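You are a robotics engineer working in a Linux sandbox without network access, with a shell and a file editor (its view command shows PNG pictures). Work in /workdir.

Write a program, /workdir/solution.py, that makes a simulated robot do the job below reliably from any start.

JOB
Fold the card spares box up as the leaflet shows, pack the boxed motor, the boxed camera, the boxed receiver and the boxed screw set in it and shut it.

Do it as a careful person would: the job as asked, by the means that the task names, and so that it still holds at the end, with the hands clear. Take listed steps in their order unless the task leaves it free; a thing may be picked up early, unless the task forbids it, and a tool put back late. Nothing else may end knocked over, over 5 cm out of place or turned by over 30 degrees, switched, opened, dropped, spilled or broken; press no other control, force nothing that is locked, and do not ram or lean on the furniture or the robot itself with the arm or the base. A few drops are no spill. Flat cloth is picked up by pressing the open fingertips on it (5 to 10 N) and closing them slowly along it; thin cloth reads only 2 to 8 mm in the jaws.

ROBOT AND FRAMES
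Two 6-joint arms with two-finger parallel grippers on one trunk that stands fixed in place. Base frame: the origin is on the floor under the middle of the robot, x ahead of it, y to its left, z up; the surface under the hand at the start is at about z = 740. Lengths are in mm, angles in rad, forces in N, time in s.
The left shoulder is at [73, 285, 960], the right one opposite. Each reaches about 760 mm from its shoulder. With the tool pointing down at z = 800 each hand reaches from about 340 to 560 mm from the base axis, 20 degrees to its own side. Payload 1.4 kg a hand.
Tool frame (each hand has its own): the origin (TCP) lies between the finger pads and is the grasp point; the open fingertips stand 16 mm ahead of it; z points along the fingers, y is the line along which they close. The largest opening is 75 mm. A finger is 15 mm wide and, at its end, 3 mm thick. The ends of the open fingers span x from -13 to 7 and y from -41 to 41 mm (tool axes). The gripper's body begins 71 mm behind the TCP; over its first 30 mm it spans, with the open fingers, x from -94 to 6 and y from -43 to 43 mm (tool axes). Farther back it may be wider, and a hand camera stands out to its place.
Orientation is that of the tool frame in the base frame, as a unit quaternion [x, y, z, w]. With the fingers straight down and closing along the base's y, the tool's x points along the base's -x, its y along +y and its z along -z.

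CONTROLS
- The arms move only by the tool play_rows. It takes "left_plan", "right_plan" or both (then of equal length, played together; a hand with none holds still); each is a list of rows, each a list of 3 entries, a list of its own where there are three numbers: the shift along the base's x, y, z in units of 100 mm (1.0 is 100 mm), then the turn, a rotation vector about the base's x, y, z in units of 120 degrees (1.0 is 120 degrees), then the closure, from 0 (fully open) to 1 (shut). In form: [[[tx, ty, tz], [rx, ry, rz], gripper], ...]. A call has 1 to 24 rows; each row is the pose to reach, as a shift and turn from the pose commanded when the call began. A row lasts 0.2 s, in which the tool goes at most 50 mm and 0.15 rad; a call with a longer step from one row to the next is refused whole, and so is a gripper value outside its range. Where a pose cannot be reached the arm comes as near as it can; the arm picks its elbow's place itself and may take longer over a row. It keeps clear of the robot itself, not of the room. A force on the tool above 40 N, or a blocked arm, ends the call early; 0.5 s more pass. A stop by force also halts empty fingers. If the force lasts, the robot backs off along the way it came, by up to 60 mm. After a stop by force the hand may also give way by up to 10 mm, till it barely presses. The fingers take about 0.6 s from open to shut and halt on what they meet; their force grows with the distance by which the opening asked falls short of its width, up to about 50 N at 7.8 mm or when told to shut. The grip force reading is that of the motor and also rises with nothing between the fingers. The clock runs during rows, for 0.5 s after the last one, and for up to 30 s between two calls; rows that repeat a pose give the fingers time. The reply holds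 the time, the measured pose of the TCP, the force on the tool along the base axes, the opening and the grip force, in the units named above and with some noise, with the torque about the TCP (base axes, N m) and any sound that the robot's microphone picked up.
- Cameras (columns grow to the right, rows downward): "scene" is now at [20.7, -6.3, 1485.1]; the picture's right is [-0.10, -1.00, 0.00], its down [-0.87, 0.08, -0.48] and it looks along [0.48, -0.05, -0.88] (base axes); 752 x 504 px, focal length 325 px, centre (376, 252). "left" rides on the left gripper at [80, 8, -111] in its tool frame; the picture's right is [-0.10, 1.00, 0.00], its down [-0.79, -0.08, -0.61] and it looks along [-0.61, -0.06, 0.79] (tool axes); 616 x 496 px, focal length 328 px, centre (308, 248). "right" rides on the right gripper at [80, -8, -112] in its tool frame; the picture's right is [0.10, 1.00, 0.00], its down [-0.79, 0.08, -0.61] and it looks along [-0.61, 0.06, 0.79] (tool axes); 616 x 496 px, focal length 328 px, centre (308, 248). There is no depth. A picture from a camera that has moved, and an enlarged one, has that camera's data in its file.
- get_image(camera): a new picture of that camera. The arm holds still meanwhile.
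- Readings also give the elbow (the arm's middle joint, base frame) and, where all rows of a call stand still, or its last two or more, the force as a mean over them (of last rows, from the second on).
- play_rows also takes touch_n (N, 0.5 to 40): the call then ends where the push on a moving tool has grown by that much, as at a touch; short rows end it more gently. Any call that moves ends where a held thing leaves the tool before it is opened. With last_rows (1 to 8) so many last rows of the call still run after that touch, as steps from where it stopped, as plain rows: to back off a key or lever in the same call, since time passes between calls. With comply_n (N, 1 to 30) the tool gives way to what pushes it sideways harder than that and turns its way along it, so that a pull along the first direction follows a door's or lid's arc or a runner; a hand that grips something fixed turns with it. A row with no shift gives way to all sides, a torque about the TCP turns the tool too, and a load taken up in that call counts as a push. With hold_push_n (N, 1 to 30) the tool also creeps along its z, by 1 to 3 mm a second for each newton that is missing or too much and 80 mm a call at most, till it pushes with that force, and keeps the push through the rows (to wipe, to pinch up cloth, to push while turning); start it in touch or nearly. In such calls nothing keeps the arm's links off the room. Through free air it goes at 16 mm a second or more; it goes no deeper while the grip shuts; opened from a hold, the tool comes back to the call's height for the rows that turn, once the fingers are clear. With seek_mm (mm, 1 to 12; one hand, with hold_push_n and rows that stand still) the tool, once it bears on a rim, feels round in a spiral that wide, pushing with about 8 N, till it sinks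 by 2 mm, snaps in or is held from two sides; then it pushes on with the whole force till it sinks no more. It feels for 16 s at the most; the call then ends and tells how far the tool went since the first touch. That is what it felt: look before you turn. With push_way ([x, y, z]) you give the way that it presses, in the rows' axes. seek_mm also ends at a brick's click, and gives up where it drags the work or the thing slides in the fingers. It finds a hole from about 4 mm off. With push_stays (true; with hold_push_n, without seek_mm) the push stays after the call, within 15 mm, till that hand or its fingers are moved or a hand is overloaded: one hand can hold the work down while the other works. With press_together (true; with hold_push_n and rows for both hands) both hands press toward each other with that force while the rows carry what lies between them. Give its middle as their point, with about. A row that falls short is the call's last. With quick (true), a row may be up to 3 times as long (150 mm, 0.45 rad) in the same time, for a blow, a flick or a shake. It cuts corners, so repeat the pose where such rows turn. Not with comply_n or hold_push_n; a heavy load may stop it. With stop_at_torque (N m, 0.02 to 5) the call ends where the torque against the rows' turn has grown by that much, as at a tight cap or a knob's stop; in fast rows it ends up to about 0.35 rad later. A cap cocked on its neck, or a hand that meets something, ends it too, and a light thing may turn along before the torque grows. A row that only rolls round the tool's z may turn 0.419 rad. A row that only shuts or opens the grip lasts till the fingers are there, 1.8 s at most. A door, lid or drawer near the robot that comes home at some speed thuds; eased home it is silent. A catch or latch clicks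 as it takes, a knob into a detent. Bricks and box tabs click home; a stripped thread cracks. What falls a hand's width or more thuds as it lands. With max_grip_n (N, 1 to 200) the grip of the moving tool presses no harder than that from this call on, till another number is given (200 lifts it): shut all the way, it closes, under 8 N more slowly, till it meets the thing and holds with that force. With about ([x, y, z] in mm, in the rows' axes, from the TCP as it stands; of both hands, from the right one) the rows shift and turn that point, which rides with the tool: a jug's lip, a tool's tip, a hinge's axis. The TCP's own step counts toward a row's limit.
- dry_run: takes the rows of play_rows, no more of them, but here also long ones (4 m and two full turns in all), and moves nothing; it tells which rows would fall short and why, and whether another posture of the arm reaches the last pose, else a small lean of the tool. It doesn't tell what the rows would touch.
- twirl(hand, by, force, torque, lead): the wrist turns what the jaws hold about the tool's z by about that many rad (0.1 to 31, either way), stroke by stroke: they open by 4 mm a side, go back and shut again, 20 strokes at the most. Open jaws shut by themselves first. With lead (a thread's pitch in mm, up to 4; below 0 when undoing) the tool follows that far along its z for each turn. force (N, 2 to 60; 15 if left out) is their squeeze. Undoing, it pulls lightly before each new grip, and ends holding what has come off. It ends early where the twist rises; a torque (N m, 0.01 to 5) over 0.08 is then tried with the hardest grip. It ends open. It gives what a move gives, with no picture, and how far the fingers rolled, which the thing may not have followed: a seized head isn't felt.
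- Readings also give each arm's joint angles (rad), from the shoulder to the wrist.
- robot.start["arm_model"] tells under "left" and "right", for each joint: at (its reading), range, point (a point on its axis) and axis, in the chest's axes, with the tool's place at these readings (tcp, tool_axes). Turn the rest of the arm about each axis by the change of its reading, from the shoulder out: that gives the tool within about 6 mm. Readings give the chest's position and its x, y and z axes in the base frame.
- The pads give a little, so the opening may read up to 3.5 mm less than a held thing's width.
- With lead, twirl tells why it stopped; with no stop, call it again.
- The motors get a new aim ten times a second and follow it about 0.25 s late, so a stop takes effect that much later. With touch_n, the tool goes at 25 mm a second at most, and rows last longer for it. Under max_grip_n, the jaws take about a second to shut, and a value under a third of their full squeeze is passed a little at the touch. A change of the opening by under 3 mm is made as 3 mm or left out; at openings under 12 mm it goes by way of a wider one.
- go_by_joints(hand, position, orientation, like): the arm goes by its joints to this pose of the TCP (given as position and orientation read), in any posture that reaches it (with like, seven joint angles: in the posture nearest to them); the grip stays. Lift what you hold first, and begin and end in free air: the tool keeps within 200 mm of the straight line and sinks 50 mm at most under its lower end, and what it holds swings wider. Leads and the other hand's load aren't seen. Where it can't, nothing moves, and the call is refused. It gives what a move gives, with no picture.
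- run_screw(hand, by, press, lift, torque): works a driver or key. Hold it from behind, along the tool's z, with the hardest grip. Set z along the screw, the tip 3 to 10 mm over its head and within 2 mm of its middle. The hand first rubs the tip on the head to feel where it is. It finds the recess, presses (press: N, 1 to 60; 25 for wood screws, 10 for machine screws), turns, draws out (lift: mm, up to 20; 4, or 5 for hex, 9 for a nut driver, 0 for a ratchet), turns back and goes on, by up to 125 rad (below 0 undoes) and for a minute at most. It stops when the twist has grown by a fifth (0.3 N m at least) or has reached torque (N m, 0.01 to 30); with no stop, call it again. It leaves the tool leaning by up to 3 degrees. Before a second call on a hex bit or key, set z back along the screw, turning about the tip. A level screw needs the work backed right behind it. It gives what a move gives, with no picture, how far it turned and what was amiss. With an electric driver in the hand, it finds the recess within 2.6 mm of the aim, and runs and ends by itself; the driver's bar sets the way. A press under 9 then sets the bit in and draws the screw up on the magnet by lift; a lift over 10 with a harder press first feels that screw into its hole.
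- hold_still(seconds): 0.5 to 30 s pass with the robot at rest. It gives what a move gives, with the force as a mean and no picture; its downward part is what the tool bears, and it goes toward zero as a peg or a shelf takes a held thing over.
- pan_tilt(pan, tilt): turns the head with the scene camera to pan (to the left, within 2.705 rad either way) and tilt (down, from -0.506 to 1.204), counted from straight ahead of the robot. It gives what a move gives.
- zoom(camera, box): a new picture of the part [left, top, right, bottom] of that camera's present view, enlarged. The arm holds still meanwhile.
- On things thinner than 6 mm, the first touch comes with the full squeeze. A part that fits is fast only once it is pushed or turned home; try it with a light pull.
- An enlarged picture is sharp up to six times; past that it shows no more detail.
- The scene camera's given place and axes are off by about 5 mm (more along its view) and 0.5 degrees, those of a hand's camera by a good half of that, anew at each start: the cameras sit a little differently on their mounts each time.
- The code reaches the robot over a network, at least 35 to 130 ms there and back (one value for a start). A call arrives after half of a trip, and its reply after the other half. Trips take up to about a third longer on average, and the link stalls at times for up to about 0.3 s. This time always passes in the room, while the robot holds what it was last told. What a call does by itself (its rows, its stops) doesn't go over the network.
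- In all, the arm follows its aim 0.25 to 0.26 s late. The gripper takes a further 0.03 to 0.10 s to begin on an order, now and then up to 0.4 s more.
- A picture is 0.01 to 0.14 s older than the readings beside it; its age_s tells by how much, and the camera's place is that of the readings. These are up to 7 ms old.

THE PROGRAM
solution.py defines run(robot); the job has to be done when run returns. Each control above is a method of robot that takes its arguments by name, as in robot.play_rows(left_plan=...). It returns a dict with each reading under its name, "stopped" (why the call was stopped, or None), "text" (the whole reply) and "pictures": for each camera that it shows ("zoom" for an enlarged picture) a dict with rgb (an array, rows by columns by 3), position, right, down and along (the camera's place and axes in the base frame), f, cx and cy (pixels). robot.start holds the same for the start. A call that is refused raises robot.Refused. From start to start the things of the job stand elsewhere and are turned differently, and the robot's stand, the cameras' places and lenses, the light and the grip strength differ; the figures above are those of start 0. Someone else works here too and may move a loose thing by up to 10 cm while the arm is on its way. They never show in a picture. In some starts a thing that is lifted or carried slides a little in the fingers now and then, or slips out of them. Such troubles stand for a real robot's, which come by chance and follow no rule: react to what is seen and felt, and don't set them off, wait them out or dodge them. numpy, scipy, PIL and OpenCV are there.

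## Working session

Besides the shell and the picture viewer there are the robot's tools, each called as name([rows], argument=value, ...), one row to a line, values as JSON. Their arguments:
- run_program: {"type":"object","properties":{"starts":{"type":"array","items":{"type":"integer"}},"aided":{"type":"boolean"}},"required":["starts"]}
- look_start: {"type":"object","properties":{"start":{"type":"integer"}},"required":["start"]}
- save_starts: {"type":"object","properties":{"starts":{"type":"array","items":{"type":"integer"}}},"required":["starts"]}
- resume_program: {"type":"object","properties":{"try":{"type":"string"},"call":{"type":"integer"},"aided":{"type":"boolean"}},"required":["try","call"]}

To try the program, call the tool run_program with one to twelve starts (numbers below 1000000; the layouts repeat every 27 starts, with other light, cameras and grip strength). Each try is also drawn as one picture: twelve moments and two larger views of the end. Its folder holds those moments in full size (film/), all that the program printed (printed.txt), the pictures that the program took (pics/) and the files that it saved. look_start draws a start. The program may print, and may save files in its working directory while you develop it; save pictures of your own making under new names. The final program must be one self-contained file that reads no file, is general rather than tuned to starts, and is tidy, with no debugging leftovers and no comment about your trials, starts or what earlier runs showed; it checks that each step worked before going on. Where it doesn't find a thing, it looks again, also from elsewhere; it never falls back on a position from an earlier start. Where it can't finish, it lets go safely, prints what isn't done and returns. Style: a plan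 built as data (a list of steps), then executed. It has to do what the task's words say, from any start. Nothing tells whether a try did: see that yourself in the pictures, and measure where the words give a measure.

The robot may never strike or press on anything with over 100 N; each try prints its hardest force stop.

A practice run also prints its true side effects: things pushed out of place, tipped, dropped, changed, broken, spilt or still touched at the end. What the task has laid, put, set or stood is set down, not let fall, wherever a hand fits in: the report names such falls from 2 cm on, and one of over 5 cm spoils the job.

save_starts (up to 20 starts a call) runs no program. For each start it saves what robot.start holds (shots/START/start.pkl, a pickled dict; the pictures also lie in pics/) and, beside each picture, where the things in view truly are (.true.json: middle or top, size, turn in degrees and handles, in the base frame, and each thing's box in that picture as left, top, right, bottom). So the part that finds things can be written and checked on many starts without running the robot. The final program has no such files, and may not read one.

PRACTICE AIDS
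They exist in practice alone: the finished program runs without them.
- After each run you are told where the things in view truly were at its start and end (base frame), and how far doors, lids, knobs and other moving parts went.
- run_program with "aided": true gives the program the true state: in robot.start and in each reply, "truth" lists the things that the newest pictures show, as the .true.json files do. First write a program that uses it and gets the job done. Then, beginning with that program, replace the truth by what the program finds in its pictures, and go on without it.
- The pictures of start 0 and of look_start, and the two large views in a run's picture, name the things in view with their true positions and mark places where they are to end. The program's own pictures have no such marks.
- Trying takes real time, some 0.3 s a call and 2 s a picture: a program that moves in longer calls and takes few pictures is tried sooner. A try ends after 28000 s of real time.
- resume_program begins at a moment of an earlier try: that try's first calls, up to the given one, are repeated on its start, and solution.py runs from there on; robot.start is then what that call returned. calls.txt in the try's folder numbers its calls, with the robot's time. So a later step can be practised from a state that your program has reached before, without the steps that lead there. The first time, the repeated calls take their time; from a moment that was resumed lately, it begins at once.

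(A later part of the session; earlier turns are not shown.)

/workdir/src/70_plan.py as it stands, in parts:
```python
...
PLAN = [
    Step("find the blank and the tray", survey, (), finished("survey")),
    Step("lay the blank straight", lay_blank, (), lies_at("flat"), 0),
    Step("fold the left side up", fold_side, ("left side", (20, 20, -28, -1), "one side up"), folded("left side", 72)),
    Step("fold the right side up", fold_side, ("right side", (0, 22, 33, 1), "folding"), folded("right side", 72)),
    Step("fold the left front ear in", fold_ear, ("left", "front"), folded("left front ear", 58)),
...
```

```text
truly, parts that move: card spares box inner wall turns from 90 (shut) to 0 (open) degrees: 0 at the start, 0 to 108.6 on the way, 86.8 at the end; card spares box wall top turns from 90 (shut) to 0 (open) degrees: -0 at the start, -0 to 97.9 on the way, 93.7 at the end; card spares box front wall turns from 90 (shut) to 0 (open) degrees: -0 at the start, -0 to 98.2 on the way, 89.4 at the end; card spares box right front ear turns from 90 (shut) to 0 (open) degrees: -0 at the start, -26.4 to 156 on the way, 89.6 at the end; card spares box left front ear turns from 90 (shut) to 0 (open) degrees: -0 at the start, -21.4 to 141.7 on the way, 89.6 at the end; card spares box right side turns from 90 (shut) to 0 (open) degrees: 0 at the start, 0 to 147.1 on the way, 89.7 at the end; card spares box left side turns from 90 (shut) to 0 (open) degrees: 0 at the start, 0 to 145.4 on the way, 89.7 at the end; card spares box back wall turns from 90 (shut) to 0 (open) degrees: -0 at the start, -0.1 to 91 on the way, 87.3 at the end
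shut the lid: stopped in row 5 (right hand): the arm was blocked (hand on something outside); the commanded pose is now the measured one
shut the lid: the tuck did not go in behind the front wall

start 21: the program ran to its end; ended at 1543 s after 665 calls; force stops 1, the hardest at 40 N; side effects: none; picture: runs/069_start21/film.png
truly, at the start (base frame, mm): card spares box middle [414.0, 203.0, 741.0], turned -99.0 degrees; boxed motor middle [284.0, -38.0, 759.0], turned -101.0 degrees; card spares box inside top [416.0, 202.0, 743.0], turned -99.0 degrees; boxed camera middle [273.0, -127.0, 758.0], turned -93.0 degrees; boxed receiver middle [375.0, -51.0, 754.0], turned -101.0 degrees; boxed screw set middle [364.0, -140.0, 755.0], turned -93.0 degrees; order tray middle [324.0, -89.0, 745.0], turned -97.0 degrees; card spares box front wall middle [316.0, 219.0, 741.0], turned to -0.0 degrees (shut 90.0, open 0.0); card spares box wall top middle [290.0, 223.0, 741.0], turned to -0.0 degrees (shut 90.0, open 0.0); card spares box inner wall middle [265.0, 227.0, 741.0], turned to 0.0 degrees (shut 90.0, open 0.0); card spares box right front ear middle [294.0, 102.0, 741.0], turned to -0.0 degrees (shut 90.0, open 0.0); card spares box left front ear middle [332.0, 336.0, 741.0], turned to -0.0 degrees (shut 90.0, open 0.0); card spares box right side middle [395.0, 85.0, 741.0], turned to 0.0 degrees (shut 90.0, open 0.0); card spares box left side middle [433.0, 320.0, 741.0], turned to 0.0 degrees (shut 90.0, open 0.0); card spares box back wall middle [512.0, 187.0, 741.0], turned to -0.0 degrees (shut 90.0, open 0.0); card spares box right back ear middle [492.0, 70.0, 741.0], turned to 0.0 degrees (shut 90.0, open 0.0)
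truly, at the end (base frame, mm): card spares box middle [369.0, 175.0, 741.0], turned -74.0 degrees; card spares box inside top [370.0, 176.0, 743.0], turned -74.0 degrees; boxed receiver middle [402.0, 227.0, 753.0], turned -74.0 degrees; card spares box left side middle [343.0, 268.0, 764.0], turned to 89.7 degrees (shut 90.0, open 0.0); card spares box left lid wing middle [349.0, 266.0, 766.0], turned to 87.6 degrees (shut 90.0, open 0.0); card spares box left front ear middle [280.0, 221.0, 764.0], turned to 89.6 degrees (shut 90.0, open 0.0); card spares box left back ear middle [420.0, 263.0, 764.0], turned to 89.4 degrees (shut 90.0, open 0.0); card spares box wall top middle [298.0, 155.0, 786.0], turned to 93.8 degrees (shut 90.0, open 0.0); card spares box lid middle [376.0, 177.0, 783.0], turned to 95.2 degrees (shut 90.0, open 0.0); card spares box inner wall middle [301.0, 156.0, 764.0], turned to 86.7 degrees (shut 90.0, open 0.0); card spares box front wall middle [295.0, 155.0, 764.0], turned to 89.4 degrees (shut 90.0, open 0.0); card spares box lid flap middle [305.0, 158.0, 762.0], turned to 82.6 degrees (shut 90.0, open 0.0); card spares box back wall middle [444.0, 196.0, 764.0], turned to 87.3 degrees (shut 90.0, open 0.0); card spares box right front ear middle [316.0, 90.0, 764.0], turned to 89.6 degrees (shut 90.0, open 0.0); landing pad middle [558.0, -263.0, 764.0], its own corners [[566.0, -269.0, 741.0], [483.0, -175.0, 750.0], [546.0, -212.0, 830.0], [661.0, -377.0, 741.0]], 19% lying open; card spares box right back ear middle [459.0, 126.0, 764.0], turned to 89.4 degrees (shut 90.0, open 0.0)
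truly, parts that move: card spares box front wall turns from 90 (shut) to 0 (open) degrees: -0 at the start, -0 to 96 on the way, 89.4 at the end; card spares box wall top turns from 90 (shut) to 0 (open) degrees: -0 at the start, -0 to 97.6 on the way, 93.8 at the end; card spares box inner wall turns from 90 (shut) to 0 (open) degrees: 0 at the start, 0 to 109.3 on the way, 86.7 at the end; card spares box right front ear turns from 90 (shut) to 0 (open) degrees: -0 at the start, -26.9 to 156.3 on the way, 89.6 at the end; card spares box left front ear turns from 90 (shut) to 0 (open) degrees: -0 at the start, -23.6 to 143.3 on the way, 89.6 at the end; card spares box right side turns from 90 (shut) to 0 (open) degrees: 0 at the start, 0 to 147.2 on the way, 89.7 at the end; card spares box left side turns from 90 (shut) to 0 (open) degrees: 0 at the start, 0 to 146.2 on the way, 89.7 at the end; card spares box back wall turns from 90 (shut) to 0 (open) degrees: -0 at the start, -0 to 90.7 on the way, 87.3 at the end
firm the right back ear: stopped in row 3 (right hand): the force on the tool passed its limit at 40 N (the readings are from after the stop); the commanded pose is now the measured one
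shut the lid: stopped in row 5 (right hand): the arm was blocked (hand on something outside); the commanded pose is now the measured one

start 22: the program ran to its end; ended at 1553 s after 711 calls; force stops 0; side effects: none; picture: runs/069_start22/film.png
truly, at the start (base frame, mm): card spares box middle [454.0, 147.0, 741.0], turned -114.0 degrees; boxed motor middle [320.0, -99.0, 759.0], turned -77.0 degrees; card spares box inside top [456.0, 147.0, 743.0], turned -114.0 degrees; boxed camera middle [346.0, -185.0, 758.0], turned -69.0 degrees; boxed receiver middle [409.0, -74.0, 754.0], turned -77.0 degrees; boxed screw set middle [435.0, -160.0, 755.0], turned -69.0 degrees; order tray middle [378.0, -129.0, 745.0], turned -73.0 degrees; card spares box right front ear middle [313.0, 79.0, 741.0], turned to -0.0 degrees (shut 90.0, open 0.0); card spares box wall top middle [339.0, 197.0, 741.0], turned to -0.0 degrees (shut 90.0, open 0.0); card spares box inner wall middle [316.0, 207.0, 741.0], turned to 0.0 degrees (shut 90.0, open 0.0); card spares box front wall middle [363.0, 187.0, 741.0], turned to -0.0 degrees (shut 90.0, open 0.0); card spares box right side middle [406.0, 38.0, 741.0], turned to 0.0 degrees (shut 90.0, open 0.0); card spares box right back ear middle [497.0, -1.0, 741.0], turned to 0.0 degrees (shut 90.0, open 0.0); card spares box left front ear middle [408.0, 297.0, 741.0], turned to -0.0 degrees (shut 90.0, open 0.0); landing pad middle [607.0, -263.0, 764.0], its own corners [[616.0, -269.0, 741.0], [533.0, -175.0, 750.0], [596.0, -212.0, 830.0], [711.0, -377.0, 741.0]], 19% lying open; card spares box right lid wing middle [590.0, -31.0, 741.0], turned to 0.0 degrees (shut 90.0, open 0.0)
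truly, at the end (base frame, mm): card spares box middle [368.0, 151.0, 741.0], turned -79.0 degrees; boxed motor middle [339.0, 186.0, 758.0], turned -79.0 degrees; card spares box inside top [370.0, 152.0, 743.0], turned -79.0 degrees; boxed camera middle [355.0, 111.0, 757.0], turned -79.0 degrees; boxed receiver middle [393.0, 196.0, 753.0], turned -79.0 degrees; boxed screw set middle [406.0, 119.0, 754.0], turned -79.0 degrees; card spares box left lid wing middle [442.0, 260.0, 851.0], turned to 88.1 degrees (shut 90.0, open 0.0); card spares box lid flap middle [467.0, 171.0, 929.0], turned to 56.1 degrees (shut 90.0, open 0.0); card spares box left side middle [350.0, 246.0, 764.0], turned to 89.9 degrees (shut 90.0, open 0.0); card spares box left front ear middle [283.0, 204.0, 764.0], turned to 89.6 degrees (shut 90.0, open 0.0); card spares box left back ear middle [425.0, 235.0, 764.0], turned to 93.3 degrees (shut 90.0, open 0.0); card spares box lid middle [477.0, 173.0, 847.0], turned to 37.7 degrees (shut 90.0, open 0.0); card spares box wall top middle [296.0, 137.0, 788.0], turned to 73.6 degrees (shut 90.0, open 0.0); card spares box inner wall middle [300.0, 138.0, 766.0], turned to 105.1 degrees (shut 90.0, open 0.0); card spares box front wall middle [293.0, 136.0, 764.0], turned to 89.6 degrees (shut 90.0, open 0.0); card spares box back wall middle [458.0, 169.0, 759.0], turned to 48.8 degrees (shut 90.0, open 0.0)
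truly, parts that move: card spares box right front ear turns from 90 (shut) to 0 (open) degrees: -0 at the start, -25.5 to 158.9 on the way, 89.6 at the end; card spares box wall top turns from 90 (shut) to 0 (open) degrees: -0 at the start, -0 to 97.7 on the way, 73.6 at the end; card spares box inner wall turns from 90 (shut) to 0 (open) degrees: 0 at the start, 0 to 109.6 on the way, 105.1 at the end; card spares box front wall turns from 90 (shut) to 0 (open) degrees: -0 at the start, -0 to 96 on the way, 89.6 at the end; card spares box right side turns from 90 (shut) to 0 (open) degrees: 0 at the start, -0.1 to 146.8 on the way, 89.4 at the end; card spares box right back ear turns from 90 (shut) to 0 (open) degrees: 0 at the start, -26 to 167.7 on the way, 93.2 at the end; card spares box left front ear turns from 90 (shut) to 0 (open) degrees: -0 at the start, -23.2 to 139.1 on the way, 89.6 at the end; card spares box right lid wing turns from 90 (shut) to 0 (open) degrees: 0 at the start, 0 to 150 on the way, 87.2 at the end
shut the lid: the tuck did not go in behind the front wall
shut the lid: the tuck did not go in behind the front wall
shut the lid: stopped in row 5 (right hand): the arm was blocked (hand on something outside); the commanded pose is now the measured one

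start 20: the program ran to its end; ended at 1435 s after 607 calls; force stops 0; side effects: none; picture: runs/069_start20/film.png
truly, at the start (base frame, mm): card spares box middle [363.0, 84.0, 741.0], turned -64.0 degrees; boxed motor middle [214.0, -157.0, 759.0], turned -88.0 degrees; card spares box inside top [365.0, 85.0, 743.0], turned -64.0 degrees; boxed camera middle [224.0, -247.0, 758.0], turned -80.0 degrees; boxed receiver middle [306.0, -149.0, 754.0], turned -87.0 degrees; boxed screw set middle [316.0, -238.0, 755.0], turned -80.0 degrees; card spares box wall top middle [250.0, 30.0, 741.0], turned to -0.0 degrees (shut 90.0, open 0.0); card spares box front wall middle [274.0, 41.0, 741.0], turned to -0.0 degrees (shut 90.0, open 0.0); card spares box inner wall middle [227.0, 19.0, 741.0], turned to 0.0 degrees (shut 90.0, open 0.0); card spares box right front ear middle [323.0, -67.0, 741.0], turned to -0.0 degrees (shut 90.0, open 0.0); card spares box left front ear middle [220.0, 147.0, 741.0], turned to -0.0 degrees (shut 90.0, open 0.0); card spares box right side middle [415.0, -23.0, 741.0], turned to 0.0 degrees (shut 90.0, open 0.0); order tray middle [265.0, -198.0, 745.0], turned -84.0 degrees; card spares box left side middle [311.0, 192.0, 741.0], turned to 0.0 degrees (shut 90.0, open 0.0); card spares box back wall middle [453.0, 127.0, 741.0], turned to -0.0 degrees (shut 90.0, open 0.0); card spares box right back ear middle [504.0, 20.0, 741.0], turned to 0.0 degrees (shut 90.0, open 0.0)
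truly, at the end (base frame, mm): card spares box middle [376.0, 69.0, 741.0], turned -91.0 degrees; boxed motor middle [358.0, 109.0, 758.0], turned -92.0 degrees; card spares box inside top [378.0, 69.0, 743.0], turned -91.0 degrees; boxed camera middle [357.0, 35.0, 757.0], turned -92.0 degrees; boxed receiver middle [415.0, 109.0, 753.0], turned -92.0 degrees; boxed screw set middle [410.0, 33.0, 754.0], turned -92.0 degrees; order tray middle [266.0, -201.0, 745.0], turned -85.0 degrees; card spares box left side middle [379.0, 166.0, 764.0], turned to 89.1 degrees (shut 90.0, open 0.0); landing pad middle [507.0, -363.0, 764.0], its own corners [[516.0, -369.0, 741.0], [433.0, -275.0, 750.0], [496.0, -312.0, 830.0], [611.0, -477.0, 741.0]], 19% lying open; card spares box left front ear middle [305.0, 139.0, 764.0], turned to 89.6 degrees (shut 90.0, open 0.0); card spares box left lid wing middle [503.0, 159.0, 845.0], turned to 88.1 degrees (shut 90.0, open 0.0); card spares box wall top middle [303.0, 71.0, 788.0], turned to 73.7 degrees (shut 90.0, open 0.0); card spares box left back ear middle [452.0, 139.0, 764.0], turned to 88.7 degrees (shut 90.0, open 0.0); card spares box inner wall middle [307.0, 71.0, 766.0], turned to 105.0 degrees (shut 90.0, open 0.0); card spares box front wall middle [300.0, 71.0, 764.0], turned to 89.6 degrees (shut 90.0, open 0.0); card spares box lid flap middle [533.0, 65.0, 917.0], turned to 56.6 degrees (shut 90.0, open 0.0)
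truly, parts that move: card spares box wall top turns from 90 (shut) to 0 (open) degrees: -0 at the start, -0 to 97.7 on the way, 73.7 at the end; card spares box front wall turns from 90 (shut) to 0 (open) degrees: -0 at the start, -0 to 92.7 on the way, 89.6 at the end; card spares box inner wall turns from 90 (shut) to 0 (open) degrees: 0 at the start, 0 to 109.3 on the way, 105 at the end; card spares box right front ear turns from 90 (shut) to 0 (open) degrees: -0 at the start, -26 to 155.8 on the way, 89.6 at the end; card spares box left front ear turns from 90 (shut) to 0 (open) degrees: -0 at the start, -18.8 to 137.7 on the way, 89.6 at the end; card spares box right side turns from 90 (shut) to 0 (open) degrees: 0 at the start, 0 to 146.9 on the way, 89.3 at the end; card spares box left side turns from 90 (shut) to 0 (open) degrees: 0 at the start, 0 to 144.4 on the way, 89.1 at the end; card spares box back wall turns from 90 (shut) to 0 (open) degrees: -0 at the start, -0.2 to 90.7 on the way, 38.7 at the end
shut the lid: stopped in row 7 (left hand): the arm was blocked; the commanded pose is now the measured one
shut the lid: the tuck did not go in behind the front wall

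start 9: the program ran to its end; ended at 1042 s after 418 calls; force stops 0; side effects: none; picture: runs/069_start9/film.png
truly, at the start (base frame, mm): card spares box middle [368.0, 89.0, 741.0], turned -88.0 degrees; boxed motor middle [225.0, -135.0, 759.0], turned -100.0 degrees; card spares box inside top [369.0, 89.0, 743.0], turned -88.0 degrees; boxed camera middle [215.0, -224.0, 758.0], turned -93.0 degrees; boxed receiver middle [316.0, -147.0, 754.0], turned -100.0 degrees; boxed screw set middle [306.0, -236.0, 755.0], turned -92.0 degrees; card spares box right front ear middle [271.0, -34.0, 741.0], turned to -0.0 degrees (shut 90.0, open 0.0); card spares box front wall middle [269.0, 85.0, 741.0], turned to -0.0 degrees (shut 90.0, open 0.0); card spares box wall top middle [243.0, 84.0, 741.0], turned to -0.0 degrees (shut 90.0, open 0.0); card spares box inner wall middle [217.0, 83.0, 741.0], turned to 0.0 degrees (shut 90.0, open 0.0); card spares box right side middle [373.0, -30.0, 741.0], turned to 0.0 degrees (shut 90.0, open 0.0); order tray middle [265.0, -185.0, 745.0], turned -96.0 degrees; card spares box left front ear middle [261.0, 204.0, 741.0], turned to -0.0 degrees (shut 90.0, open 0.0); card spares box right back ear middle [471.0, -26.0, 741.0], turned to 0.0 degrees (shut 90.0, open 0.0); card spares box back wall middle [467.0, 93.0, 741.0], turned to -0.0 degrees (shut 90.0, open 0.0); card spares box left side middle [363.0, 208.0, 741.0], turned to 0.0 degrees (shut 90.0, open 0.0)
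truly, at the end (base frame, mm): card spares box middle [350.0, 67.0, 741.0], turned -106.0 degrees; boxed motor middle [229.0, -127.0, 759.0], turned -99.0 degrees; card spares box inside top [352.0, 67.0, 743.0], turned -106.0 degrees; boxed camera middle [215.0, -224.0, 758.0], turned -93.0 degrees; boxed receiver middle [393.0, 94.0, 753.0], turned -105.0 degrees; boxed screw set middle [373.0, 21.0, 754.0], turned -106.0 degrees; order tray middle [265.0, -185.0, 745.0], turned -96.0 degrees; card spares box left side middle [376.0, 160.0, 764.0], turned to 89.8 degrees (shut 90.0, open 0.0); landing pad middle [507.0, -363.0, 764.0], its own corners [[516.0, -369.0, 741.0], [433.0, -275.0, 750.0], [496.0, -312.0, 830.0], [611.0, -477.0, 741.0]], 19% lying open; card spares box wall top middle [279.0, 87.0, 787.0], turned to 78.9 degrees (shut 90.0, open 0.0); card spares box front wall middle [276.0, 88.0, 764.0], turned to 89.5 degrees (shut 90.0, open 0.0); card spares box inner wall middle [283.0, 86.0, 766.0], turned to 100.0 degrees (shut 90.0, open 0.0); card spares box left back ear middle [438.0, 116.0, 764.0], turned to 93.4 degrees (shut 90.0, open 0.0); card spares box right lid wing middle [473.0, -64.0, 834.0], turned to 87.9 degrees (shut 90.0, open 0.0); card spares box left lid wing middle [523.0, 114.0, 834.0], turned to 88.5 degrees (shut 90.0, open 0.0); blue club t-shirt middle [542.0, 526.0, 779.0], its own corners (two of the hem, then the upper outer ends) [[547.0, 607.0, 746.0], [565.0, 531.0, 745.0], [444.0, 510.0, 745.0], [615.0, 587.0, 747.0]], the middle of its top edge [489.0, 434.0, 746.0], 17% lying open
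truly, parts that move: card spares box right front ear turns from 90 (shut) to 0 (open) degrees: -0 at the start, -20.1 to 153.5 on the way, 89.6 at the end; card spares box front wall turns from 90 (shut) to 0 (open) degrees: -0 at the start, -0 to 96.9 on the way, 89.5 at the end; card spares box wall top turns from 90 (shut) to 0 (open) degrees: -0 at the start, -0 to 97.9 on the way, 78.9 at the end; card spares box inner wall turns from 90 (shut) to 0 (open) degrees: 0 at the start, 0 to 109.4 on the way, 100 at the end; card spares box right side turns from 90 (shut) to 0 (open) degrees: 0 at the start, 0 to 144.9 on the way, 88.8 at the end; card spares box left front ear turns from 90 (shut) to 0 (open) degrees: -0 at the start, -19.7 to 137.6 on the way, 89.6 at the end; card spares box right back ear turns from 90 (shut) to 0 (open) degrees: 0 at the start, -20.6 to 171.1 on the way, 90.6 at the end; card spares box back wall turns from 90 (shut) to 0 (open) degrees: -0 at the start, -0.1 to 90.8 on the way, 42 at the end
pack the boxed motor: stopped in row 4 (right hand): the held thing left the tool; the commanded pose is now the measured one
pack the boxed motor: stopped in row 4 (right hand): the held thing left the tool; the commanded pose is now the measured one
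pack the boxed motor: stopped in row 4 (right hand): the held thing left the tool; the commanded pose is now the measured one

start 25: the program ran to its end; ended at 487 s after 210 calls; force stops 0; side effects: none; picture: runs/069_start25/film.png
truly, at the start (base frame, mm): card spares box middle [390.0, 115.0, 741.0], turned -105.0 degrees; boxed motor middle [301.0, -103.0, 759.0], turned -93.0 degrees; card spares box inside top [391.0, 115.0, 743.0], turned -105.0 degrees; boxed camera middle [302.0, -193.0, 758.0], turned -86.0 degrees; boxed receiver middle [393.0, -104.0, 754.0], turned -93.0 degrees; boxed screw set middle [394.0, -194.0, 755.0], turned -86.0 degrees; card spares box right front ear middle [261.0, 26.0, 741.0], turned to -0.0 degrees (shut 90.0, open 0.0); card spares box front wall middle [294.0, 140.0, 741.0], turned to -0.0 degrees (shut 90.0, open 0.0); card spares box wall top middle [269.0, 147.0, 741.0], turned to -0.0 degrees (shut 90.0, open 0.0); card spares box right side middle [360.0, 0.0, 741.0], turned to 0.0 degrees (shut 90.0, open 0.0); card spares box inner wall middle [244.0, 153.0, 741.0], turned to 0.0 degrees (shut 90.0, open 0.0); order tray middle [348.0, -148.0, 745.0], turned -89.0 degrees; card spares box right back ear middle [455.0, -25.0, 741.0], turned to 0.0 degrees (shut 90.0, open 0.0); card spares box left front ear middle [321.0, 256.0, 741.0], turned to -0.0 degrees (shut 90.0, open 0.0); card spares box back wall middle [486.0, 90.0, 741.0], turned to -0.0 degrees (shut 90.0, open 0.0); card spares box left side middle [420.0, 231.0, 741.0], turned to 0.0 degrees (shut 90.0, open 0.0)
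truly, at the end (base frame, mm): card spares box middle [364.0, 96.0, 742.0], turned -109.0 degrees; boxed motor middle [303.0, -99.0, 759.0], turned -92.0 degrees; card spares box inside top [366.0, 95.0, 743.0], turned -109.0 degrees; boxed camera middle [305.0, -189.0, 758.0], turned -85.0 degrees; boxed receiver middle [395.0, -99.0, 754.0], turned -92.0 degrees; boxed screw set middle [397.0, -189.0, 755.0], turned -85.0 degrees; card spares box left front ear middle [312.0, 196.0, 771.0], turned to 71.1 degrees (shut 90.0, open 0.0); card spares box left side middle [399.0, 193.0, 763.0], turned to 73.8 degrees (shut 90.0, open 0.0); order tray middle [350.0, -144.0, 745.0], turned -89.0 degrees; card spares box inner wall middle [222.0, 146.0, 742.0], turned to -0.0 degrees (shut 90.0, open 0.0); card spares box wall top middle [246.0, 137.0, 742.0], turned to 0.0 degrees (shut 90.0, open 0.0); card spares box front wall middle [271.0, 129.0, 742.0], turned to -0.0 degrees (shut 90.0, open 0.0); landing pad middle [557.0, -313.0, 764.0], its own corners [[566.0, -319.0, 741.0], [483.0, -225.0, 750.0], [546.0, -262.0, 830.0], [661.0, -427.0, 741.0]], 19% lying open; card spares box left back ear middle [462.0, 145.0, 770.0], turned to 85.2 degrees (shut 90.0, open 0.0); card spares box right front ear middle [267.0, 49.0, 772.0], turned to 84.0 degrees (shut 90.0, open 0.0); card spares box right side middle [330.0, -2.0, 763.0], turned to 71.5 degrees (shut 90.0, open 0.0)
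truly, parts that move: card spares box right front ear turns from 90 (shut) to 0 (open) degrees: -0 at the start, -27.7 to 160.4 on the way, 84 at the end; card spares box front wall turns from 90 (shut) to 0 (open) degrees: -0 at the start, -0 to 7.2 on the way, -0 at the end; card spares box wall top turns from 90 (shut) to 0 (open) degrees: -0 at the start, -0 to -0 on the way, 0 at the end; card spares box right side turns from 90 (shut) to 0 (open) degrees: 0 at the start, -0.1 to 147.5 on the way, 71.5 at the end; card spares box inner wall turns from 90 (shut) to 0 (open) degrees: 0 at the start, 0 to 0 on the way, -0 at the end; card spares box right back ear turns from 90 (shut) to 0 (open) degrees: 0 at the start, -27.8 to 172 on the way, 90.7 at the end; card spares box left front ear turns from 90 (shut) to 0 (open) degrees: -0 at the start, -20.6 to 136.6 on the way, 71.1 at the end; card spares box back wall turns from 90 (shut) to 0 (open) degrees: -0 at the start, -0.1 to 21.6 on the way, 2.5 at the end
fold the left back ear in: stopped in row 7 (right hand): the arm was blocked; the commanded pose is now the measured one
set the box back in place: the left hand did not get hold of the right side
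set the box back in place: the left hand did not get hold of the right side
set the box back in place: the left hand did not get hold of the right side

start 26: the program ran to its end; ended at 1160 s after 478 calls; force stops 0; side effects: none; picture: runs/069_start26/film.png
truly, at the start (base frame, mm): card spares box middle [423.0, 204.0, 741.0], turned -96.0 degrees; boxed motor middle [345.0, -73.0, 759.0], turned -100.0 degrees; card spares box inside top [425.0, 204.0, 743.0], turned -96.0 degrees; boxed camera middle [335.0, -163.0, 758.0], turned -92.0 degrees; boxed receiver middle [436.0, -85.0, 754.0], turned -100.0 degrees; boxed screw set middle [426.0, -174.0, 755.0], turned -92.0 degrees; order tray middle [386.0, -124.0, 745.0], turned -96.0 degrees; card spares box right front ear middle [309.0, 97.0, 741.0], turned to -0.0 degrees (shut 90.0, open 0.0); card spares box wall top middle [299.0, 218.0, 741.0], turned to -0.0 degrees (shut 90.0, open 0.0); card spares box front wall middle [324.0, 215.0, 741.0], turned to -0.0 degrees (shut 90.0, open 0.0); card spares box inner wall middle [273.0, 220.0, 741.0], turned to 0.0 degrees (shut 90.0, open 0.0); card spares box right side middle [410.0, 86.0, 741.0], turned to 0.0 degrees (shut 90.0, open 0.0); card spares box left front ear middle [335.0, 333.0, 741.0], turned to -0.0 degrees (shut 90.0, open 0.0); card spares box right back ear middle [508.0, 75.0, 741.0], turned to 0.0 degrees (shut 90.0, open 0.0); card spares box back wall middle [522.0, 193.0, 741.0], turned to -0.0 degrees (shut 90.0, open 0.0); card spares box left side middle [436.0, 323.0, 741.0], turned to 0.0 degrees (shut 90.0, open 0.0)
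truly, at the end (base frame, mm): card spares box middle [352.0, 135.0, 741.0], turned -77.0 degrees; card spares box inside top [353.0, 135.0, 743.0], turned -77.0 degrees; boxed receiver middle [378.0, 180.0, 753.0], turned -77.0 degrees; card spares box left lid wing middle [335.0, 226.0, 768.0], turned to 87.7 degrees (shut 90.0, open 0.0); card spares box left side middle [330.0, 229.0, 764.0], turned to 89.9 degrees (shut 90.0, open 0.0); card spares box left front ear middle [265.0, 184.0, 764.0], turned to 89.6 degrees (shut 90.0, open 0.0); card spares box left back ear middle [407.0, 221.0, 764.0], turned to 89.4 degrees (shut 90.0, open 0.0); card spares box lid middle [359.0, 137.0, 786.0], turned to 93.5 degrees (shut 90.0, open 0.0); card spares box wall top middle [280.0, 118.0, 786.0], turned to 93.7 degrees (shut 90.0, open 0.0); card spares box lid flap middle [288.0, 120.0, 766.0], turned to 84.6 degrees (shut 90.0, open 0.0); card spares box inner wall middle [283.0, 119.0, 764.0], turned to 86.7 degrees (shut 90.0, open 0.0); card spares box front wall middle [277.0, 117.0, 764.0], turned to 89.4 degrees (shut 90.0, open 0.0); card spares box back wall middle [427.0, 153.0, 764.0], turned to 87.2 degrees (shut 90.0, open 0.0); order tray middle [386.0, -124.0, 745.0], turned -96.0 degrees; card spares box right front ear middle [296.0, 52.0, 764.0], turned to 89.6 degrees (shut 90.0, open 0.0); card spares box right back ear middle [440.0, 82.0, 764.0], turned to 89.4 degrees (shut 90.0, open 0.0)
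truly, parts that move: card spares box right front ear turns from 90 (shut) to 0 (open) degrees: -0 at the start, -26.4 to 158.5 on the way, 89.6 at the end; card spares box wall top turns from 90 (shut) to 0 (open) degrees: -0 at the start, -0 to 97.7 on the way, 93.7 at the end; card spares box front wall turns from 90 (shut) to 0 (open) degrees: -0 at the start, -0 to 97.5 on the way, 89.4 at the end; card spares box inner wall turns from 90 (shut) to 0 (open) degrees: 0 at the start, 0 to 109.2 on the way, 86.7 at the end; card spares box right side turns from 90 (shut) to 0 (open) degrees: 0 at the start, -0.1 to 147.1 on the way, 89.7 at the end; card spares box left front ear turns from 90 (shut) to 0 (open) degrees: -0 at the start, -23.3 to 140.2 on the way, 89.6 at the end; card spares box right back ear turns from 90 (shut) to 0 (open) degrees: 0 at the start, -26.9 to 169.1 on the way, 89.4 at the end; card spares box back wall turns from 90 (shut) to 0 (open) degrees: -0 at the start, -0 to 90.7 on the way, 87.2 at the end

start 10: the program ran to its end; ended at 1563 s after 680 calls; force stops 0; side effects: none; picture: runs/069_start10/film.png
truly, at the start (base frame, mm): card spares box middle [328.0, 172.0, 741.0], turned -120.0 degrees; boxed motor middle [236.0, -46.0, 759.0], turned -102.0 degrees; card spares box inside top [329.0, 171.0, 743.0], turned -120.0 degrees; boxed camera middle [224.0, -135.0, 758.0], turned -94.0 degrees; boxed receiver middle [327.0, -61.0, 754.0], turned -101.0 degrees; boxed screw set middle [315.0, -150.0, 755.0], turned -94.0 degrees; order tray middle [276.0, -98.0, 745.0], turned -98.0 degrees; card spares box right back ear middle [353.0, 20.0, 741.0], turned to 0.0 degrees (shut 90.0, open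 0.0); card spares box right lid wing middle [443.0, -21.0, 741.0], turned to 0.0 degrees (shut 90.0, open 0.0); card spares box front wall middle [242.0, 222.0, 741.0], turned to -0.0 degrees (shut 90.0, open 0.0); card spares box right side middle [268.0, 69.0, 741.0], turned to 0.0 degrees (shut 90.0, open 0.0); card spares box wall top middle [220.0, 235.0, 741.0], turned to -0.0 degrees (shut 90.0, open 0.0); card spares box right front ear middle [180.0, 121.0, 741.0], turned to -0.0 degrees (shut 90.0, open 0.0); card spares box back wall middle [414.0, 122.0, 741.0], turned to -0.0 degrees (shut 90.0, open 0.0); card spares box inner wall middle [198.0, 248.0, 741.0], turned to 0.0 degrees (shut 90.0, open 0.0); card spares box left side middle [388.0, 275.0, 741.0], turned to 0.0 degrees (shut 90.0, open 0.0)
truly, at the end (base frame, mm): card spares box middle [376.0, 167.0, 741.0], turned -78.0 degrees; boxed motor middle [355.0, 201.0, 758.0], turned -75.0 degrees; card spares box inside top [377.0, 168.0, 743.0], turned -78.0 degrees; boxed camera middle [365.0, 131.0, 757.0], turned -76.0 degrees; boxed receiver middle [401.0, 213.0, 753.0], turned -78.0 degrees; boxed screw set middle [417.0, 140.0, 754.0], turned -78.0 degrees; card spares box left lid wing middle [482.0, 286.0, 844.0], turned to 87.7 degrees (shut 90.0, open 0.0); card spares box left side middle [355.0, 263.0, 764.0], turned to 86.7 degrees (shut 90.0, open 0.0); card spares box left front ear middle [287.0, 219.0, 766.0], turned to 84.2 degrees (shut 90.0, open 0.0); card spares box left back ear middle [430.0, 253.0, 765.0], turned to 93.0 degrees (shut 90.0, open 0.0); card spares box inner wall middle [294.0, 149.0, 787.0], turned to 64.3 degrees (shut 90.0, open 0.0); card spares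 box lid flap middle [537.0, 203.0, 913.0], turned to 56.3 degrees (shut 90.0, open 0.0); card spares box wall top middle [273.0, 144.0, 779.0], turned to 53.3 degrees (shut 90.0, open 0.0); card spares box lid middle [516.0, 198.0, 834.0], turned to 26.3 degrees (shut 90.0, open 0.0); card spares box front wall middle [286.0, 147.0, 759.0], turned to 48.5 degrees (shut 90.0, open 0.0); landing pad middle [508.0, -263.0, 764.0], its own corners [[516.0, -269.0, 741.0], [433.0, -175.0, 750.0], [496.0, -212.0, 830.0], [611.0, -377.0, 741.0]], 19% lying open
truly, parts that move: card spares box right back ear turns from 90 (shut) to 0 (open) degrees: 0 at the start, -27 to 165.4 on the way, 90.4 at the end; card spares box right lid wing turns from 90 (shut) to 0 (open) degrees: 0 at the start, 0 to 150.5 on the way, 87.5 at the end; card spares box front wall turns from 90 (shut) to 0 (open) degrees: -0 at the start, -0 to 95.3 on the way, 48.5 at the end; card spares box right side turns from 90 (shut) to 0 (open) degrees: 0 at the start, 0 to 147.1 on the way, 87.9 at the end; card spares box wall top turns from 90 (shut) to 0 (open) degrees: -0 at the start, -0 to 97.8 on the way, 53.3 at the end; card spares box right front ear turns from 90 (shut) to 0 (open) degrees: -0 at the start, -26.5 to 155.1 on the way, 85.2 at the end; card spares box back wall turns from 90 (shut) to 0 (open) degrees: -0 at the start, -0.2 to 90.8 on the way, 37.8 at the end; card spares box inner wall turns from 90 (shut) to 0 (open) degrees: 0 at the start, 0 to 110 on the way, 64.3 at the end
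shut the lid: the tuck did not go in behind the front wall
```

```bash
cd /workdir; mkdir -p keep/069; cp -r runs/069_* keep/069/; cp -r src keep/src_069; for s in 16 19 22; do echo "=== $s"; ALL=1 dev/oo 069_start$s '^MARK leant' 200 | grep -v "^ [.] \| above \| astride \| alone " | sed 's/| [0-9,]* -[0-9]* [0-9]* / /; s/llw=[0-9]*//; s/rlw=[0-9]*//; s/; the commanded.*//' | cut -c1-150 | head -${N:-30}; done
```

```text
=== 16
M leant
421 backed  lid=68 lf=56 rbe=90 | L [34 -1 70] l23,32 o74.8 F[-2 0 8] R [-47 -34 107] l-8,-43 o23.5 F[2 1 1]
423 held  | L [34 -1 70] l23,32 o74.8 F[-3 0 8] R [-46 -29 128] l-8,-44 o23.5 F[ 0 0 -3]
M low
426 before  | L [34 -1 70] l23,32 o74.8 F[-3 1 7] R [-103 11 66] l6,-39 o0.0 F[-3 -4 0]
428 sweep  | L [33 -1 70] l23,32 o74.8 F[ 1 -1 8] R [-94 9 65] l7,-38 o0.0 F[-5 -3 0]
430 sweep  lf=77 | L [32 -2 70] l23,32 o74.8 F[ 2 0 10] R [-82 8 56] l-0,-38 o0.0 F[ 1 3 -2]
432 sweep  | L [32 -3 70] l23,32 o74.8 F[ 5 0 12] R [-81 7 57] l-6,-38 o0.0 F[ 0 4 -3]
434 sweep  | L [31 -3 69] l23,32 o74.8 F[ 4 0 12] R [-78 6 57] l-11,-38 o0.0 F[-1 4 -5]
436 sweep  lf=85 | L [31 -3 69] l23,32 o74.8 F[ 4 0 13] R [-73 4 55] l-19,-38 o0.0 F[-2 5 -7]
again the tuck did not go in behind the front wall
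438 before  lf=56 | L [41 -5 71] l21,33 o75.1 F[-2 0 1] R [-102 10 67] l6,-38 o0.0 F[-2 -2 0]
440 sweep  | L [40 -5 71] l22,33 o75.1 F[-1 1 0] R [-94 9 65] l6,-38 o0.0 F[-4 -3 1]
442 sweep  lf=72 | L [37 -4 66] l22,32 o74.8 F[ 3 -1 8] R [-86 9 56] l1,-38 o0.0 F[ 0 3 -2]
444 sweep  | L [37 -4 66] l22,32 o74.8 F[ 5 0 11] R [-83 7 55] l-5,-38 o0.0 F[ 0 4 -2]
446 sweep  lf=76 | L [37 -4 66] l22,32 o74.8 F[ 3 0 12] R [-81 6 55] l-11,-37 o0.0 F[ 0 5 -6]
448 sweep  lf=84 | L [36 -4 66] l22,33 o74.8 F[ 7 -2 13] R [-75 3 54] l-18,-38 o0.0 F[-3 5 -7]
again the tuck did not go in behind the front wall
450 before  lf=56 | L [41 -5 69] l21,33 o75.1 F[-1 0 1] R [-102 10 65] l6,-38 o0.0 F[-3 -3 0]
452 sweep  lf=59 | L [41 -4 69] l21,33 o75.1 F[-2 0 1] R [-95 9 64] l7,-38 o0.0 F[-4 -3 0]
454 sweep  lf=75 | L [39 -4 65] l22,32 o74.8 F[1 0 8] R [-86 8 55] l1,-38 o0.0 F[ 1 4 -2]
456 sweep  | L [38 -4 65] l22,32 o74.8 F[ 3 0 11] R [-83 7 56] l-5,-38 o0.0 F[-1 4 -4]
458 sweep  | L [38 -4 65] l22,32 o74.8 F[ 7 0 13] R [-81 6 55] l-11,-38 o0.0 F[-2 6 -5]
 # 459 stopped in row 5 (right hand): the arm was blocked (hand on something outside)
again stopped in row 5 (right hand): the arm was blocked (hand on something outside)
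FAILED shut the lid stopped in row 5 (right hand): the arm was blocked (hand on something outside)
465 LOOK 366,132,10 m0.93 err 0,-1,0.3 B=49(39!) lid=38(50!) tk=56(45!) lw=88 rw=86
M lay the lid back 0
472 HELD 353,122,-6 m0.79 err -0,0,0.2 p-0/0 B=48(38!) lid=49 tk=53 lw=84 
478 back  lid=6 lf=56 | L [179 39 11] l-26,2 o0.0 F[-3 0 3] R [-75 -60 39] l-0,-56 o8.4 F[-1 -1 7]
=== 19
M leant
442 backed  lid=68 lf=56 rbe=92 | L [31 -2 68] l22,32 o74.4 F[ 0 -1 6] R [-49 -31 109] l-9,-43 o20.7 F[2 2 0]
444 held  | L [31 -2 68] l22,32 o74.4 F[ 0 -1 7] R [-51 -28 126] l-8,-44 o20.7 F[ 1 0 -3]
M low
447 before  | L [31 -2 68] l22,32 o74.4 F[-1 -1 8] R [-104 8 63] l6,-39 o0.0 F[-5 -3 -1]
449 sweep  | L [29 -2 68] l22,32 o74.4 F[-3 0 8] R [-96 7 63] l7,-38 o0.0 F[-6 -3 2]
451 sweep  lf=75 | L [29 -3 67] l22,32 o74.4 F[ 2 0 12] R [-87 7 57] l1,-38 o0.0 F[ 1 3 -2]
453 sweep  | L [29 -4 67] l22,32 o74.4 F[ 4 -1 12] R [-84 5 56] l-5,-37 o0.0 F[ 1 4 -3]
455 sweep  lf=78 | L [29 -4 67] l22,32 o74.4 F[ 5 0 12] R [-82 5 56] l-11,-38 o0.0 F[-1 4 -4]
 # 456 stopped in row 5 (right hand): the arm was blocked (hand on something outside)
again stopped in row 5 (right hand): the arm was blocked (hand on something outside)
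458 before  lf=56 | L [31 -3 68] l22,32 o74.4 F[-1 -1 8] R [-102 6 66] l5,-38 o0.0 F[-5 -2 0]
460 sweep  lf=59 | L [30 -3 68] l22,32 o74.4 F[-2 0 10] R [-96 7 64] l7,-38 o0.0 F[-7 -2 1]
462 sweep  lf=77 | L [28 -4 67] l22,32 o74.4 F[ 1 0 12] R [-86 7 56] l1,-38 o0.0 F[ 2 3 -2]
464 sweep  | L [28 -4 67] l23,32 o74.4 F[ 4 -1 12] R [-83 6 56] l-6,-37 o0.0 F[ 1 4 -3]
466 sweep  lf=82 | L [28 -5 67] l23,32 o74.4 F[ 5 0 14] R [-80 4 56] l-11,-37 o0.0 F[ 0 4 -5]
 # 467 stopped in row 5 (right hand): the arm was blocked (hand on something outside)
again stopped in row 5 (right hand): the arm was blocked (hand on something outside)
469 before  lf=56 | L [31 -2 68] l22,32 o74.4 F[-1 -1 8] R [-102 6 65] l5,-38 o0.0 F[-4 -3 1]
471 sweep  B=88 lf=59 | L [31 -3 67] l22,32 o74.4 F[ 0 0 10] R [-95 7 64] l7,-38 o0.0 F[-5 -2 0]
473 sweep  lid=71 lf=80 | L [30 -3 67] l22,32 o74.4 F[ 4 -1 12] R [-83 7 55] l0,-38 o0.0 F[ 2 3 -2]
475 sweep  | L [29 -4 67] l22,32 o74.4 F[ 6 -1 14] R [-81 5 57] l-6,-37 o0.0 F[ 1 4 -3]
477 sweep  | L [29 -4 67] l22,32 o74.4 F[ 6 0 13] R [-79 5 56] l-12,-38 o0.0 F[-1 4 -5]
 # 478 stopped in row 5 (right hand): the arm was blocked (hand on something outside)
again stopped in row 5 (right hand): the arm was blocked (hand on something outside)
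FAILED shut the lid stopped in row 5 (right hand): the arm was blocked (hand on something outside)
484 LOOK 371,172,14 m0.93 err -0,-1,0.1 B=49(43!) lid=40(48!) tk=56 lbe=90 lw=88 rw=87
M lay the lid back 0
491 HELD 354,163,-6 m0.75 err 1,0,0.2 p-1/0 B=49(42!) lid=48 lw=84 rbe=89 
497 back  lid=1 lf=56 | L [179 39 7] l-26,2 o0.0 F[-4 0 2] R [-76 -62 39] l-0,-56 o8.5 F[-2 -1 8]
=== 22
M leant
438 backed  lid=69 lf=56 rbe=93 | L [35 0 65] l21,31 o74.9 F[ 2 -1 5] R [-50 -34 105] l-8,-43 o21.1 F[2 2 0]
440 held  | L [35 0 65] l21,31 o74.9 F[ 0 -1 7] R [-48 -28 126] l-8,-44 o21.1 F[ 0 -1 -2]
M low
443 before  | L [34 1 65] l21,31 o74.9 F[ 1 -1 10] R [-106 9 61] l6,-39 o0.0 F[-4 -3 0]
445 sweep  | L [34 0 64] l21,31 o74.9 F[ 3 -1 9] R [-95 11 64] l6,-39 o0.0 F[-4 -3 1]
447 sweep  lf=74 | L [32 -1 64] l21,31 o74.9 F[ 4 0 12] R [-85 10 57] l0,-38 o0.0 F[ 1 4 -2]
449 sweep  | L [32 -1 64] l21,31 o74.9 F[ 4 1 12] R [-84 9 57] l-5,-38 o0.0 F[ 1 4 -3]
451 sweep  | L [32 -1 64] l21,31 o74.9 F[ 6 0 14] R [-82 8 57] l-11,-38 o0.0 F[-2 4 -4]
453 sweep  lf=83 | L [32 -2 64] l21,32 o74.9 F[ 5 0 13] R [-77 6 55] l-18,-38 o0.0 F[-2 6 -7]
again the tuck did not go in behind the front wall
455 before  lf=56 | L [38 -3 65] l20,32 o74.9 F[0 0 2] R [-106 10 62] l6,-38 o0.0 F[-2 -4 1]
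457 sweep  | L [37 -2 65] l20,32 o74.9 F[ 0 -1 2] R [-96 11 64] l6,-38 o0.0 F[-3 -2 0]
459 sweep  lf=72 | L [36 -3 63] l20,32 o74.9 F[3 0 8] R [-87 10 55] l1,-38 o0.0 F[ 1 4 -3]
461 sweep  | L [36 -3 62] l20,32 o74.9 F[ 5 0 11] R [-86 9 55] l-5,-38 o0.0 F[-1 5 -3]
463 sweep  | L [36 -3 62] l20,32 o74.9 F[ 6 0 11] R [-84 7 57] l-11,-38 o0.0 F[-1 5 -5]
465 sweep  lf=82 | L [36 -3 62] l20,32 o74.9 F[ 8 0 14] R [-79 4 54] l-18,-38 o0.0 F[-2 6 -7]
again the tuck did not go in behind the front wall
467 before  lf=56 | L [39 -3 65] l20,33 o74.9 F[ 0 -1 2] R [-105 10 62] l6,-38 o0.0 F[-3 -2 0]
469 sweep  | L [38 -3 65] l20,32 o74.9 F[-1 0 3] R [-97 10 63] l6,-38 o0.0 F[-4 -3 1]
471 sweep  lf=70 | L [36 -4 62] l20,32 o74.9 F[ 2 -1 8] R [-89 9 54] l1,-38 o0.0 F[ 1 4 -2]
473 sweep  | L [36 -3 62] l20,32 o74.9 F[ 5 0 10] R [-88 6 55] l-4,-37 o0.0 F[ 0 5 -4]
475 sweep  | L [36 -4 62] l20,32 o74.9 F[ 4 0 11] R [-86 6 55] l-10,-38 o0.0 F[-1 5 -5]
477 sweep  lf=78 | L [36 -4 62] l20,32 o74.9 F[ 6 -1 12] R [-82 3 54] l-17,-38 o0.0 F[-3 5 -8]
again the tuck did not go in behind the front wall
FAILED shut the lid the tuck did not go in behind the front wall
481 LOOK 372,159,12 m0.87 err 0,-1,-0.1 B=49 lid=39 tk=56 lbe=90 lw=88 rbe=90 rw=87
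M lay the lid back 0
488 HELD 349,146,-6 m0.70 err -0,-0,-0.0 p1/0 tk=53 
494 back  lid=10 lf=56 | L [180 40 13] l-26,1 o0.0 F[-3 1 2] R [-75 -58 37] l0,-57 o8.6 F[-2 -2 8]
```

```bash
cd /workdir
cat > dev/sh <<'E'
#!/bin/bash
# sh RUN PATTERN N: compact shut log
cd /workdir; ALL=1 dev/oo $1 "$2" 200 | grep -v "^ [.] ${X:+\| $X }" | sed 's/| [0-9,]* -[0-9]* [0-9]* / /; s/llw=[0-9]*//; s/rlw=[0-9]*//; s/; the commanded.*//; s/ o7[45].[0-9]//; s/ o0.0//' | cut -c1-150 | head -${3:-30} 2>/dev/null
E
chmod +x dev/sh; for s in 069_start13 069_start26 069_start16 069_start19 069_start21; do dev/sh $s . 999 | grep -B1 -A2 "^[0-9]* in " | grep -v " home " | sed "s/^/$s /" | cut -c10-; done; echo; X='sweep \| before \| above \| astride \| held' dev/sh 069_start20 '^MARK shut the lid 0' 45
```

```text
13 460 sweep  lf=117 | L [22 -3 65] l22,32 F[ 3 0 12] R [-63 1 58] l-22,-38 F[ 0 4 -5]
13 462 in  lid=82 lf=110 | L [16 -2 52] l8,31 F[ 7 -1 16] R [-73 -5 44] l-24,-38 F[-1 0 -2]
13 464 off  B=87 lbe=89 lid=87 lf=90 rbe=89 | L [23 0 52] l6,30 F[-2 -1 10] R [-94 -12 78] l-24,-40 F[2 4 0]
26 459 sweep  lf=117 | L [25 -6 64] l22,33 F[4 0 9] R [-70 -2 58] l-20,-37 F[-1 4 -5]
26 461 in  lid=81 lf=112 | L [19 -4 53] l8,31 F[ 6 -1 16] R [-79 -4 43] l-22,-37 F[-3 -1 -2]
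26 463 off  B=86 lbe=89 lid=87 lf=90 | L [25 -2 53] l7,31 F[-1 -2 11] R [-95 -12 78] l-24,-40 F[ 2 3 -1]
16 551 sweep  B=91 lid=66 lf=91 | L [30 -4 70] l24,32 F[ 7 -1 13] R [-69 5 55] l-20,-39 F[-2 6 -6]
16 553 in  B=86 lbe=89 lid=87 lf=95 | L [25 0 55] l8,29 F[ 4 0 17] R [-67 2 50] l-25,-39 F[-2 1 -1]
16 555 off  lf=90 | L [28 1 56] l8,29 F[-5 -1 13] R [-93 -11 81] l-24,-40 F[ 2 4 -1]
19 697 sweep  lf=114 | L [29 -4 66] l22,32 F[ 6 -2 11] R [-63 1 59] l-22,-38 F[ 0 5 -6]
19 699 in  lid=82 lf=109 | L [21 -2 53] l7,30 F[ 6 -1 14] R [-73 0 47] l-24,-39 F[-2 -1 -1]
19 701 off  B=87 lid=88 lf=90 | L [27 1 54] l6,30 F[-2 -2 10] R [-94 -10 80] l-24,-41 F[ 3 3 -1]
21 565 sweep  B=31 | L [ 8 11 49] l23,28 F[2 0 2] R [-29 9 80] l-33,-43 F[ 3 2 -2]
21 567 in  B=37 | L [-8 20 29] l10,25 F[ 4 -1 4] R [-49 9 65] l-32,-43 F[ 2 2 -3]
21 569 off  | L [ 2 24 28] l8,24 F[-3 -1 2] R [-98 -12 74] l-24,-40 F[ 3 3 -2]
21 --
21 644 sweep  lid=73 lf=88 | L [29 0 71] l22,31 F[ 6 1 15] R [-68 3 55] l-20,-39 F[-1 7 -7]
21 646 in  lid=87 lf=101 | L [20 2 56] l8,29 F[ 3 1 18] R [-67 -2 47] l-25,-38 F[-1 0 -1]
21 648 off  lf=90 | L [24 3 57] l7,29 F[-5 0 14] R [-94 -15 76] l-24,-39 F[ 2 3 -2]

M shut the lid 0
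427 HELD 368,70,-2 m0.67 err -0,-0,-0.3 p-0/0 F=90 top=76 in=104 B=42 lid=5 tk=54 L=89 lfe=90 lbe=89 lw=88 R=89 rfe=90 rbe=92 rw=86
 # 430 stopped in row 7 (left hand): the arm was blocked
FAILED shut the lid stopped in row 7 (left hand): the arm was blocked
436 LOOK 367,69,-2 m0.59 err -1,-1,-0.1 B=38 
M shut the lid 1
443 HELD 367,68,-2 m0.67 err -1,-1,0.1 p-0/0 B=41 
450 120   lid=31 lf=56  | L [ 24 49 145] l0,40 F[5 1 0] R [-75 -58 39] l2,-57 o8.4 F[-3 -2 7]
453 HELD 363,68,-1 m0.57 err -2,0,-0.5 p0/0 B=66 lid=30(62!) tk=56(42!) lw=88(80!) rw=88(74!)
M leant
462 alone  lid=62 lf=65 | L [ 28 58 189] l2,41 F[ 0 -1 -2] R [-53 -33 110] l-6,-43 o23.5 F[2 1 1]
467 backed  lid=68 lf=57 | L [35 -5 70] l22,32 F[-2 0 6] R [-49 -34 110] l-8,-43 o23.5 F[3 2 0]
M low
again the tuck did not go in behind the front wall
again the tuck did not go in behind the front wall
again the tuck did not go in behind the front wall
FAILED shut the lid the tuck did not go in behind the front wall
510 LOOK 361,68,3 m0.74 err 0,-1,-0.1 B=48 lid=38(28!) tk=57 lw=88(81!) 
M lay the lid back 0
517 HELD 351,57,-7 m0.66 err -0,-0,-0.3 p-0/0 B=48(36!) lid=51 lw=83 rbe=89 
523 back  lid=9 lf=56 | L [182 35 15] l-26,2 F[-4 1 1] R [-75 -58 38] l2,-57 o8.6 F[-3 -4 10]
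529 LOOK 351,56,-6 m0.62 err -1,-2,-0.0 B=9 lid=13 lw=86 
M stand the lid up again 0
536 HELD 353,58,-8 m0.69 err -1,-1,-0.2 p8/8 lw=89 
551 LOOK 340,54,-14 m0.56 err -1,-2,-0.1 B=43 lid=27 tk=49 
M shut the lid 2
558 HELD 369,69,-3 m0.71 err -0,0,-0.2 p-0/0 in=107 B=38 tk=53 
564 120  lid=49 | L [ 18 47 150] l1,40 F[4 0 0] R [-74 -56 41] l2,-57 o8.4 F[-3 -1 6]
567 HELD 372,68,-2 m0.64 err 3,-1,-0.1 p5/0 B=65 lid=49(62!) tk=56 rw=88(78!)
M leant
576 alone  lid=43 lf=67 | L [ 18 62 185] l1,41 F[ 0 0 -1] R [-55 -35 108] l-8,-43 o21.6 F[1 0 2]
581 backed  B=37 lid=27 | L [34 2 57] l17,30 F[-1 0 1] R [-54 -34 107] l-9,-43 o21.6 F[1 0 2]
M low
598 in  B=41 | L [-6 16 26] l9,26 F[3 1 5] R [-51 12 70] l-32,-43 F[0 0 2]
600 off  | L [ 2 19 25] l7,25 F[-3 -1 2] R [-98 -11 77] l-25,-41 F[ 2 3 -1]
602 home  | L [ 1 20 27] l2,25 F[3 0 9] R [-98 -11 76] l-24,-41 F[ 2 3 -2]
606 LOOK 369,69,-1 m0.65 err -0,-1,-0.2 B=52 lid=2 
LEFT ['shut the lid']
M end
```

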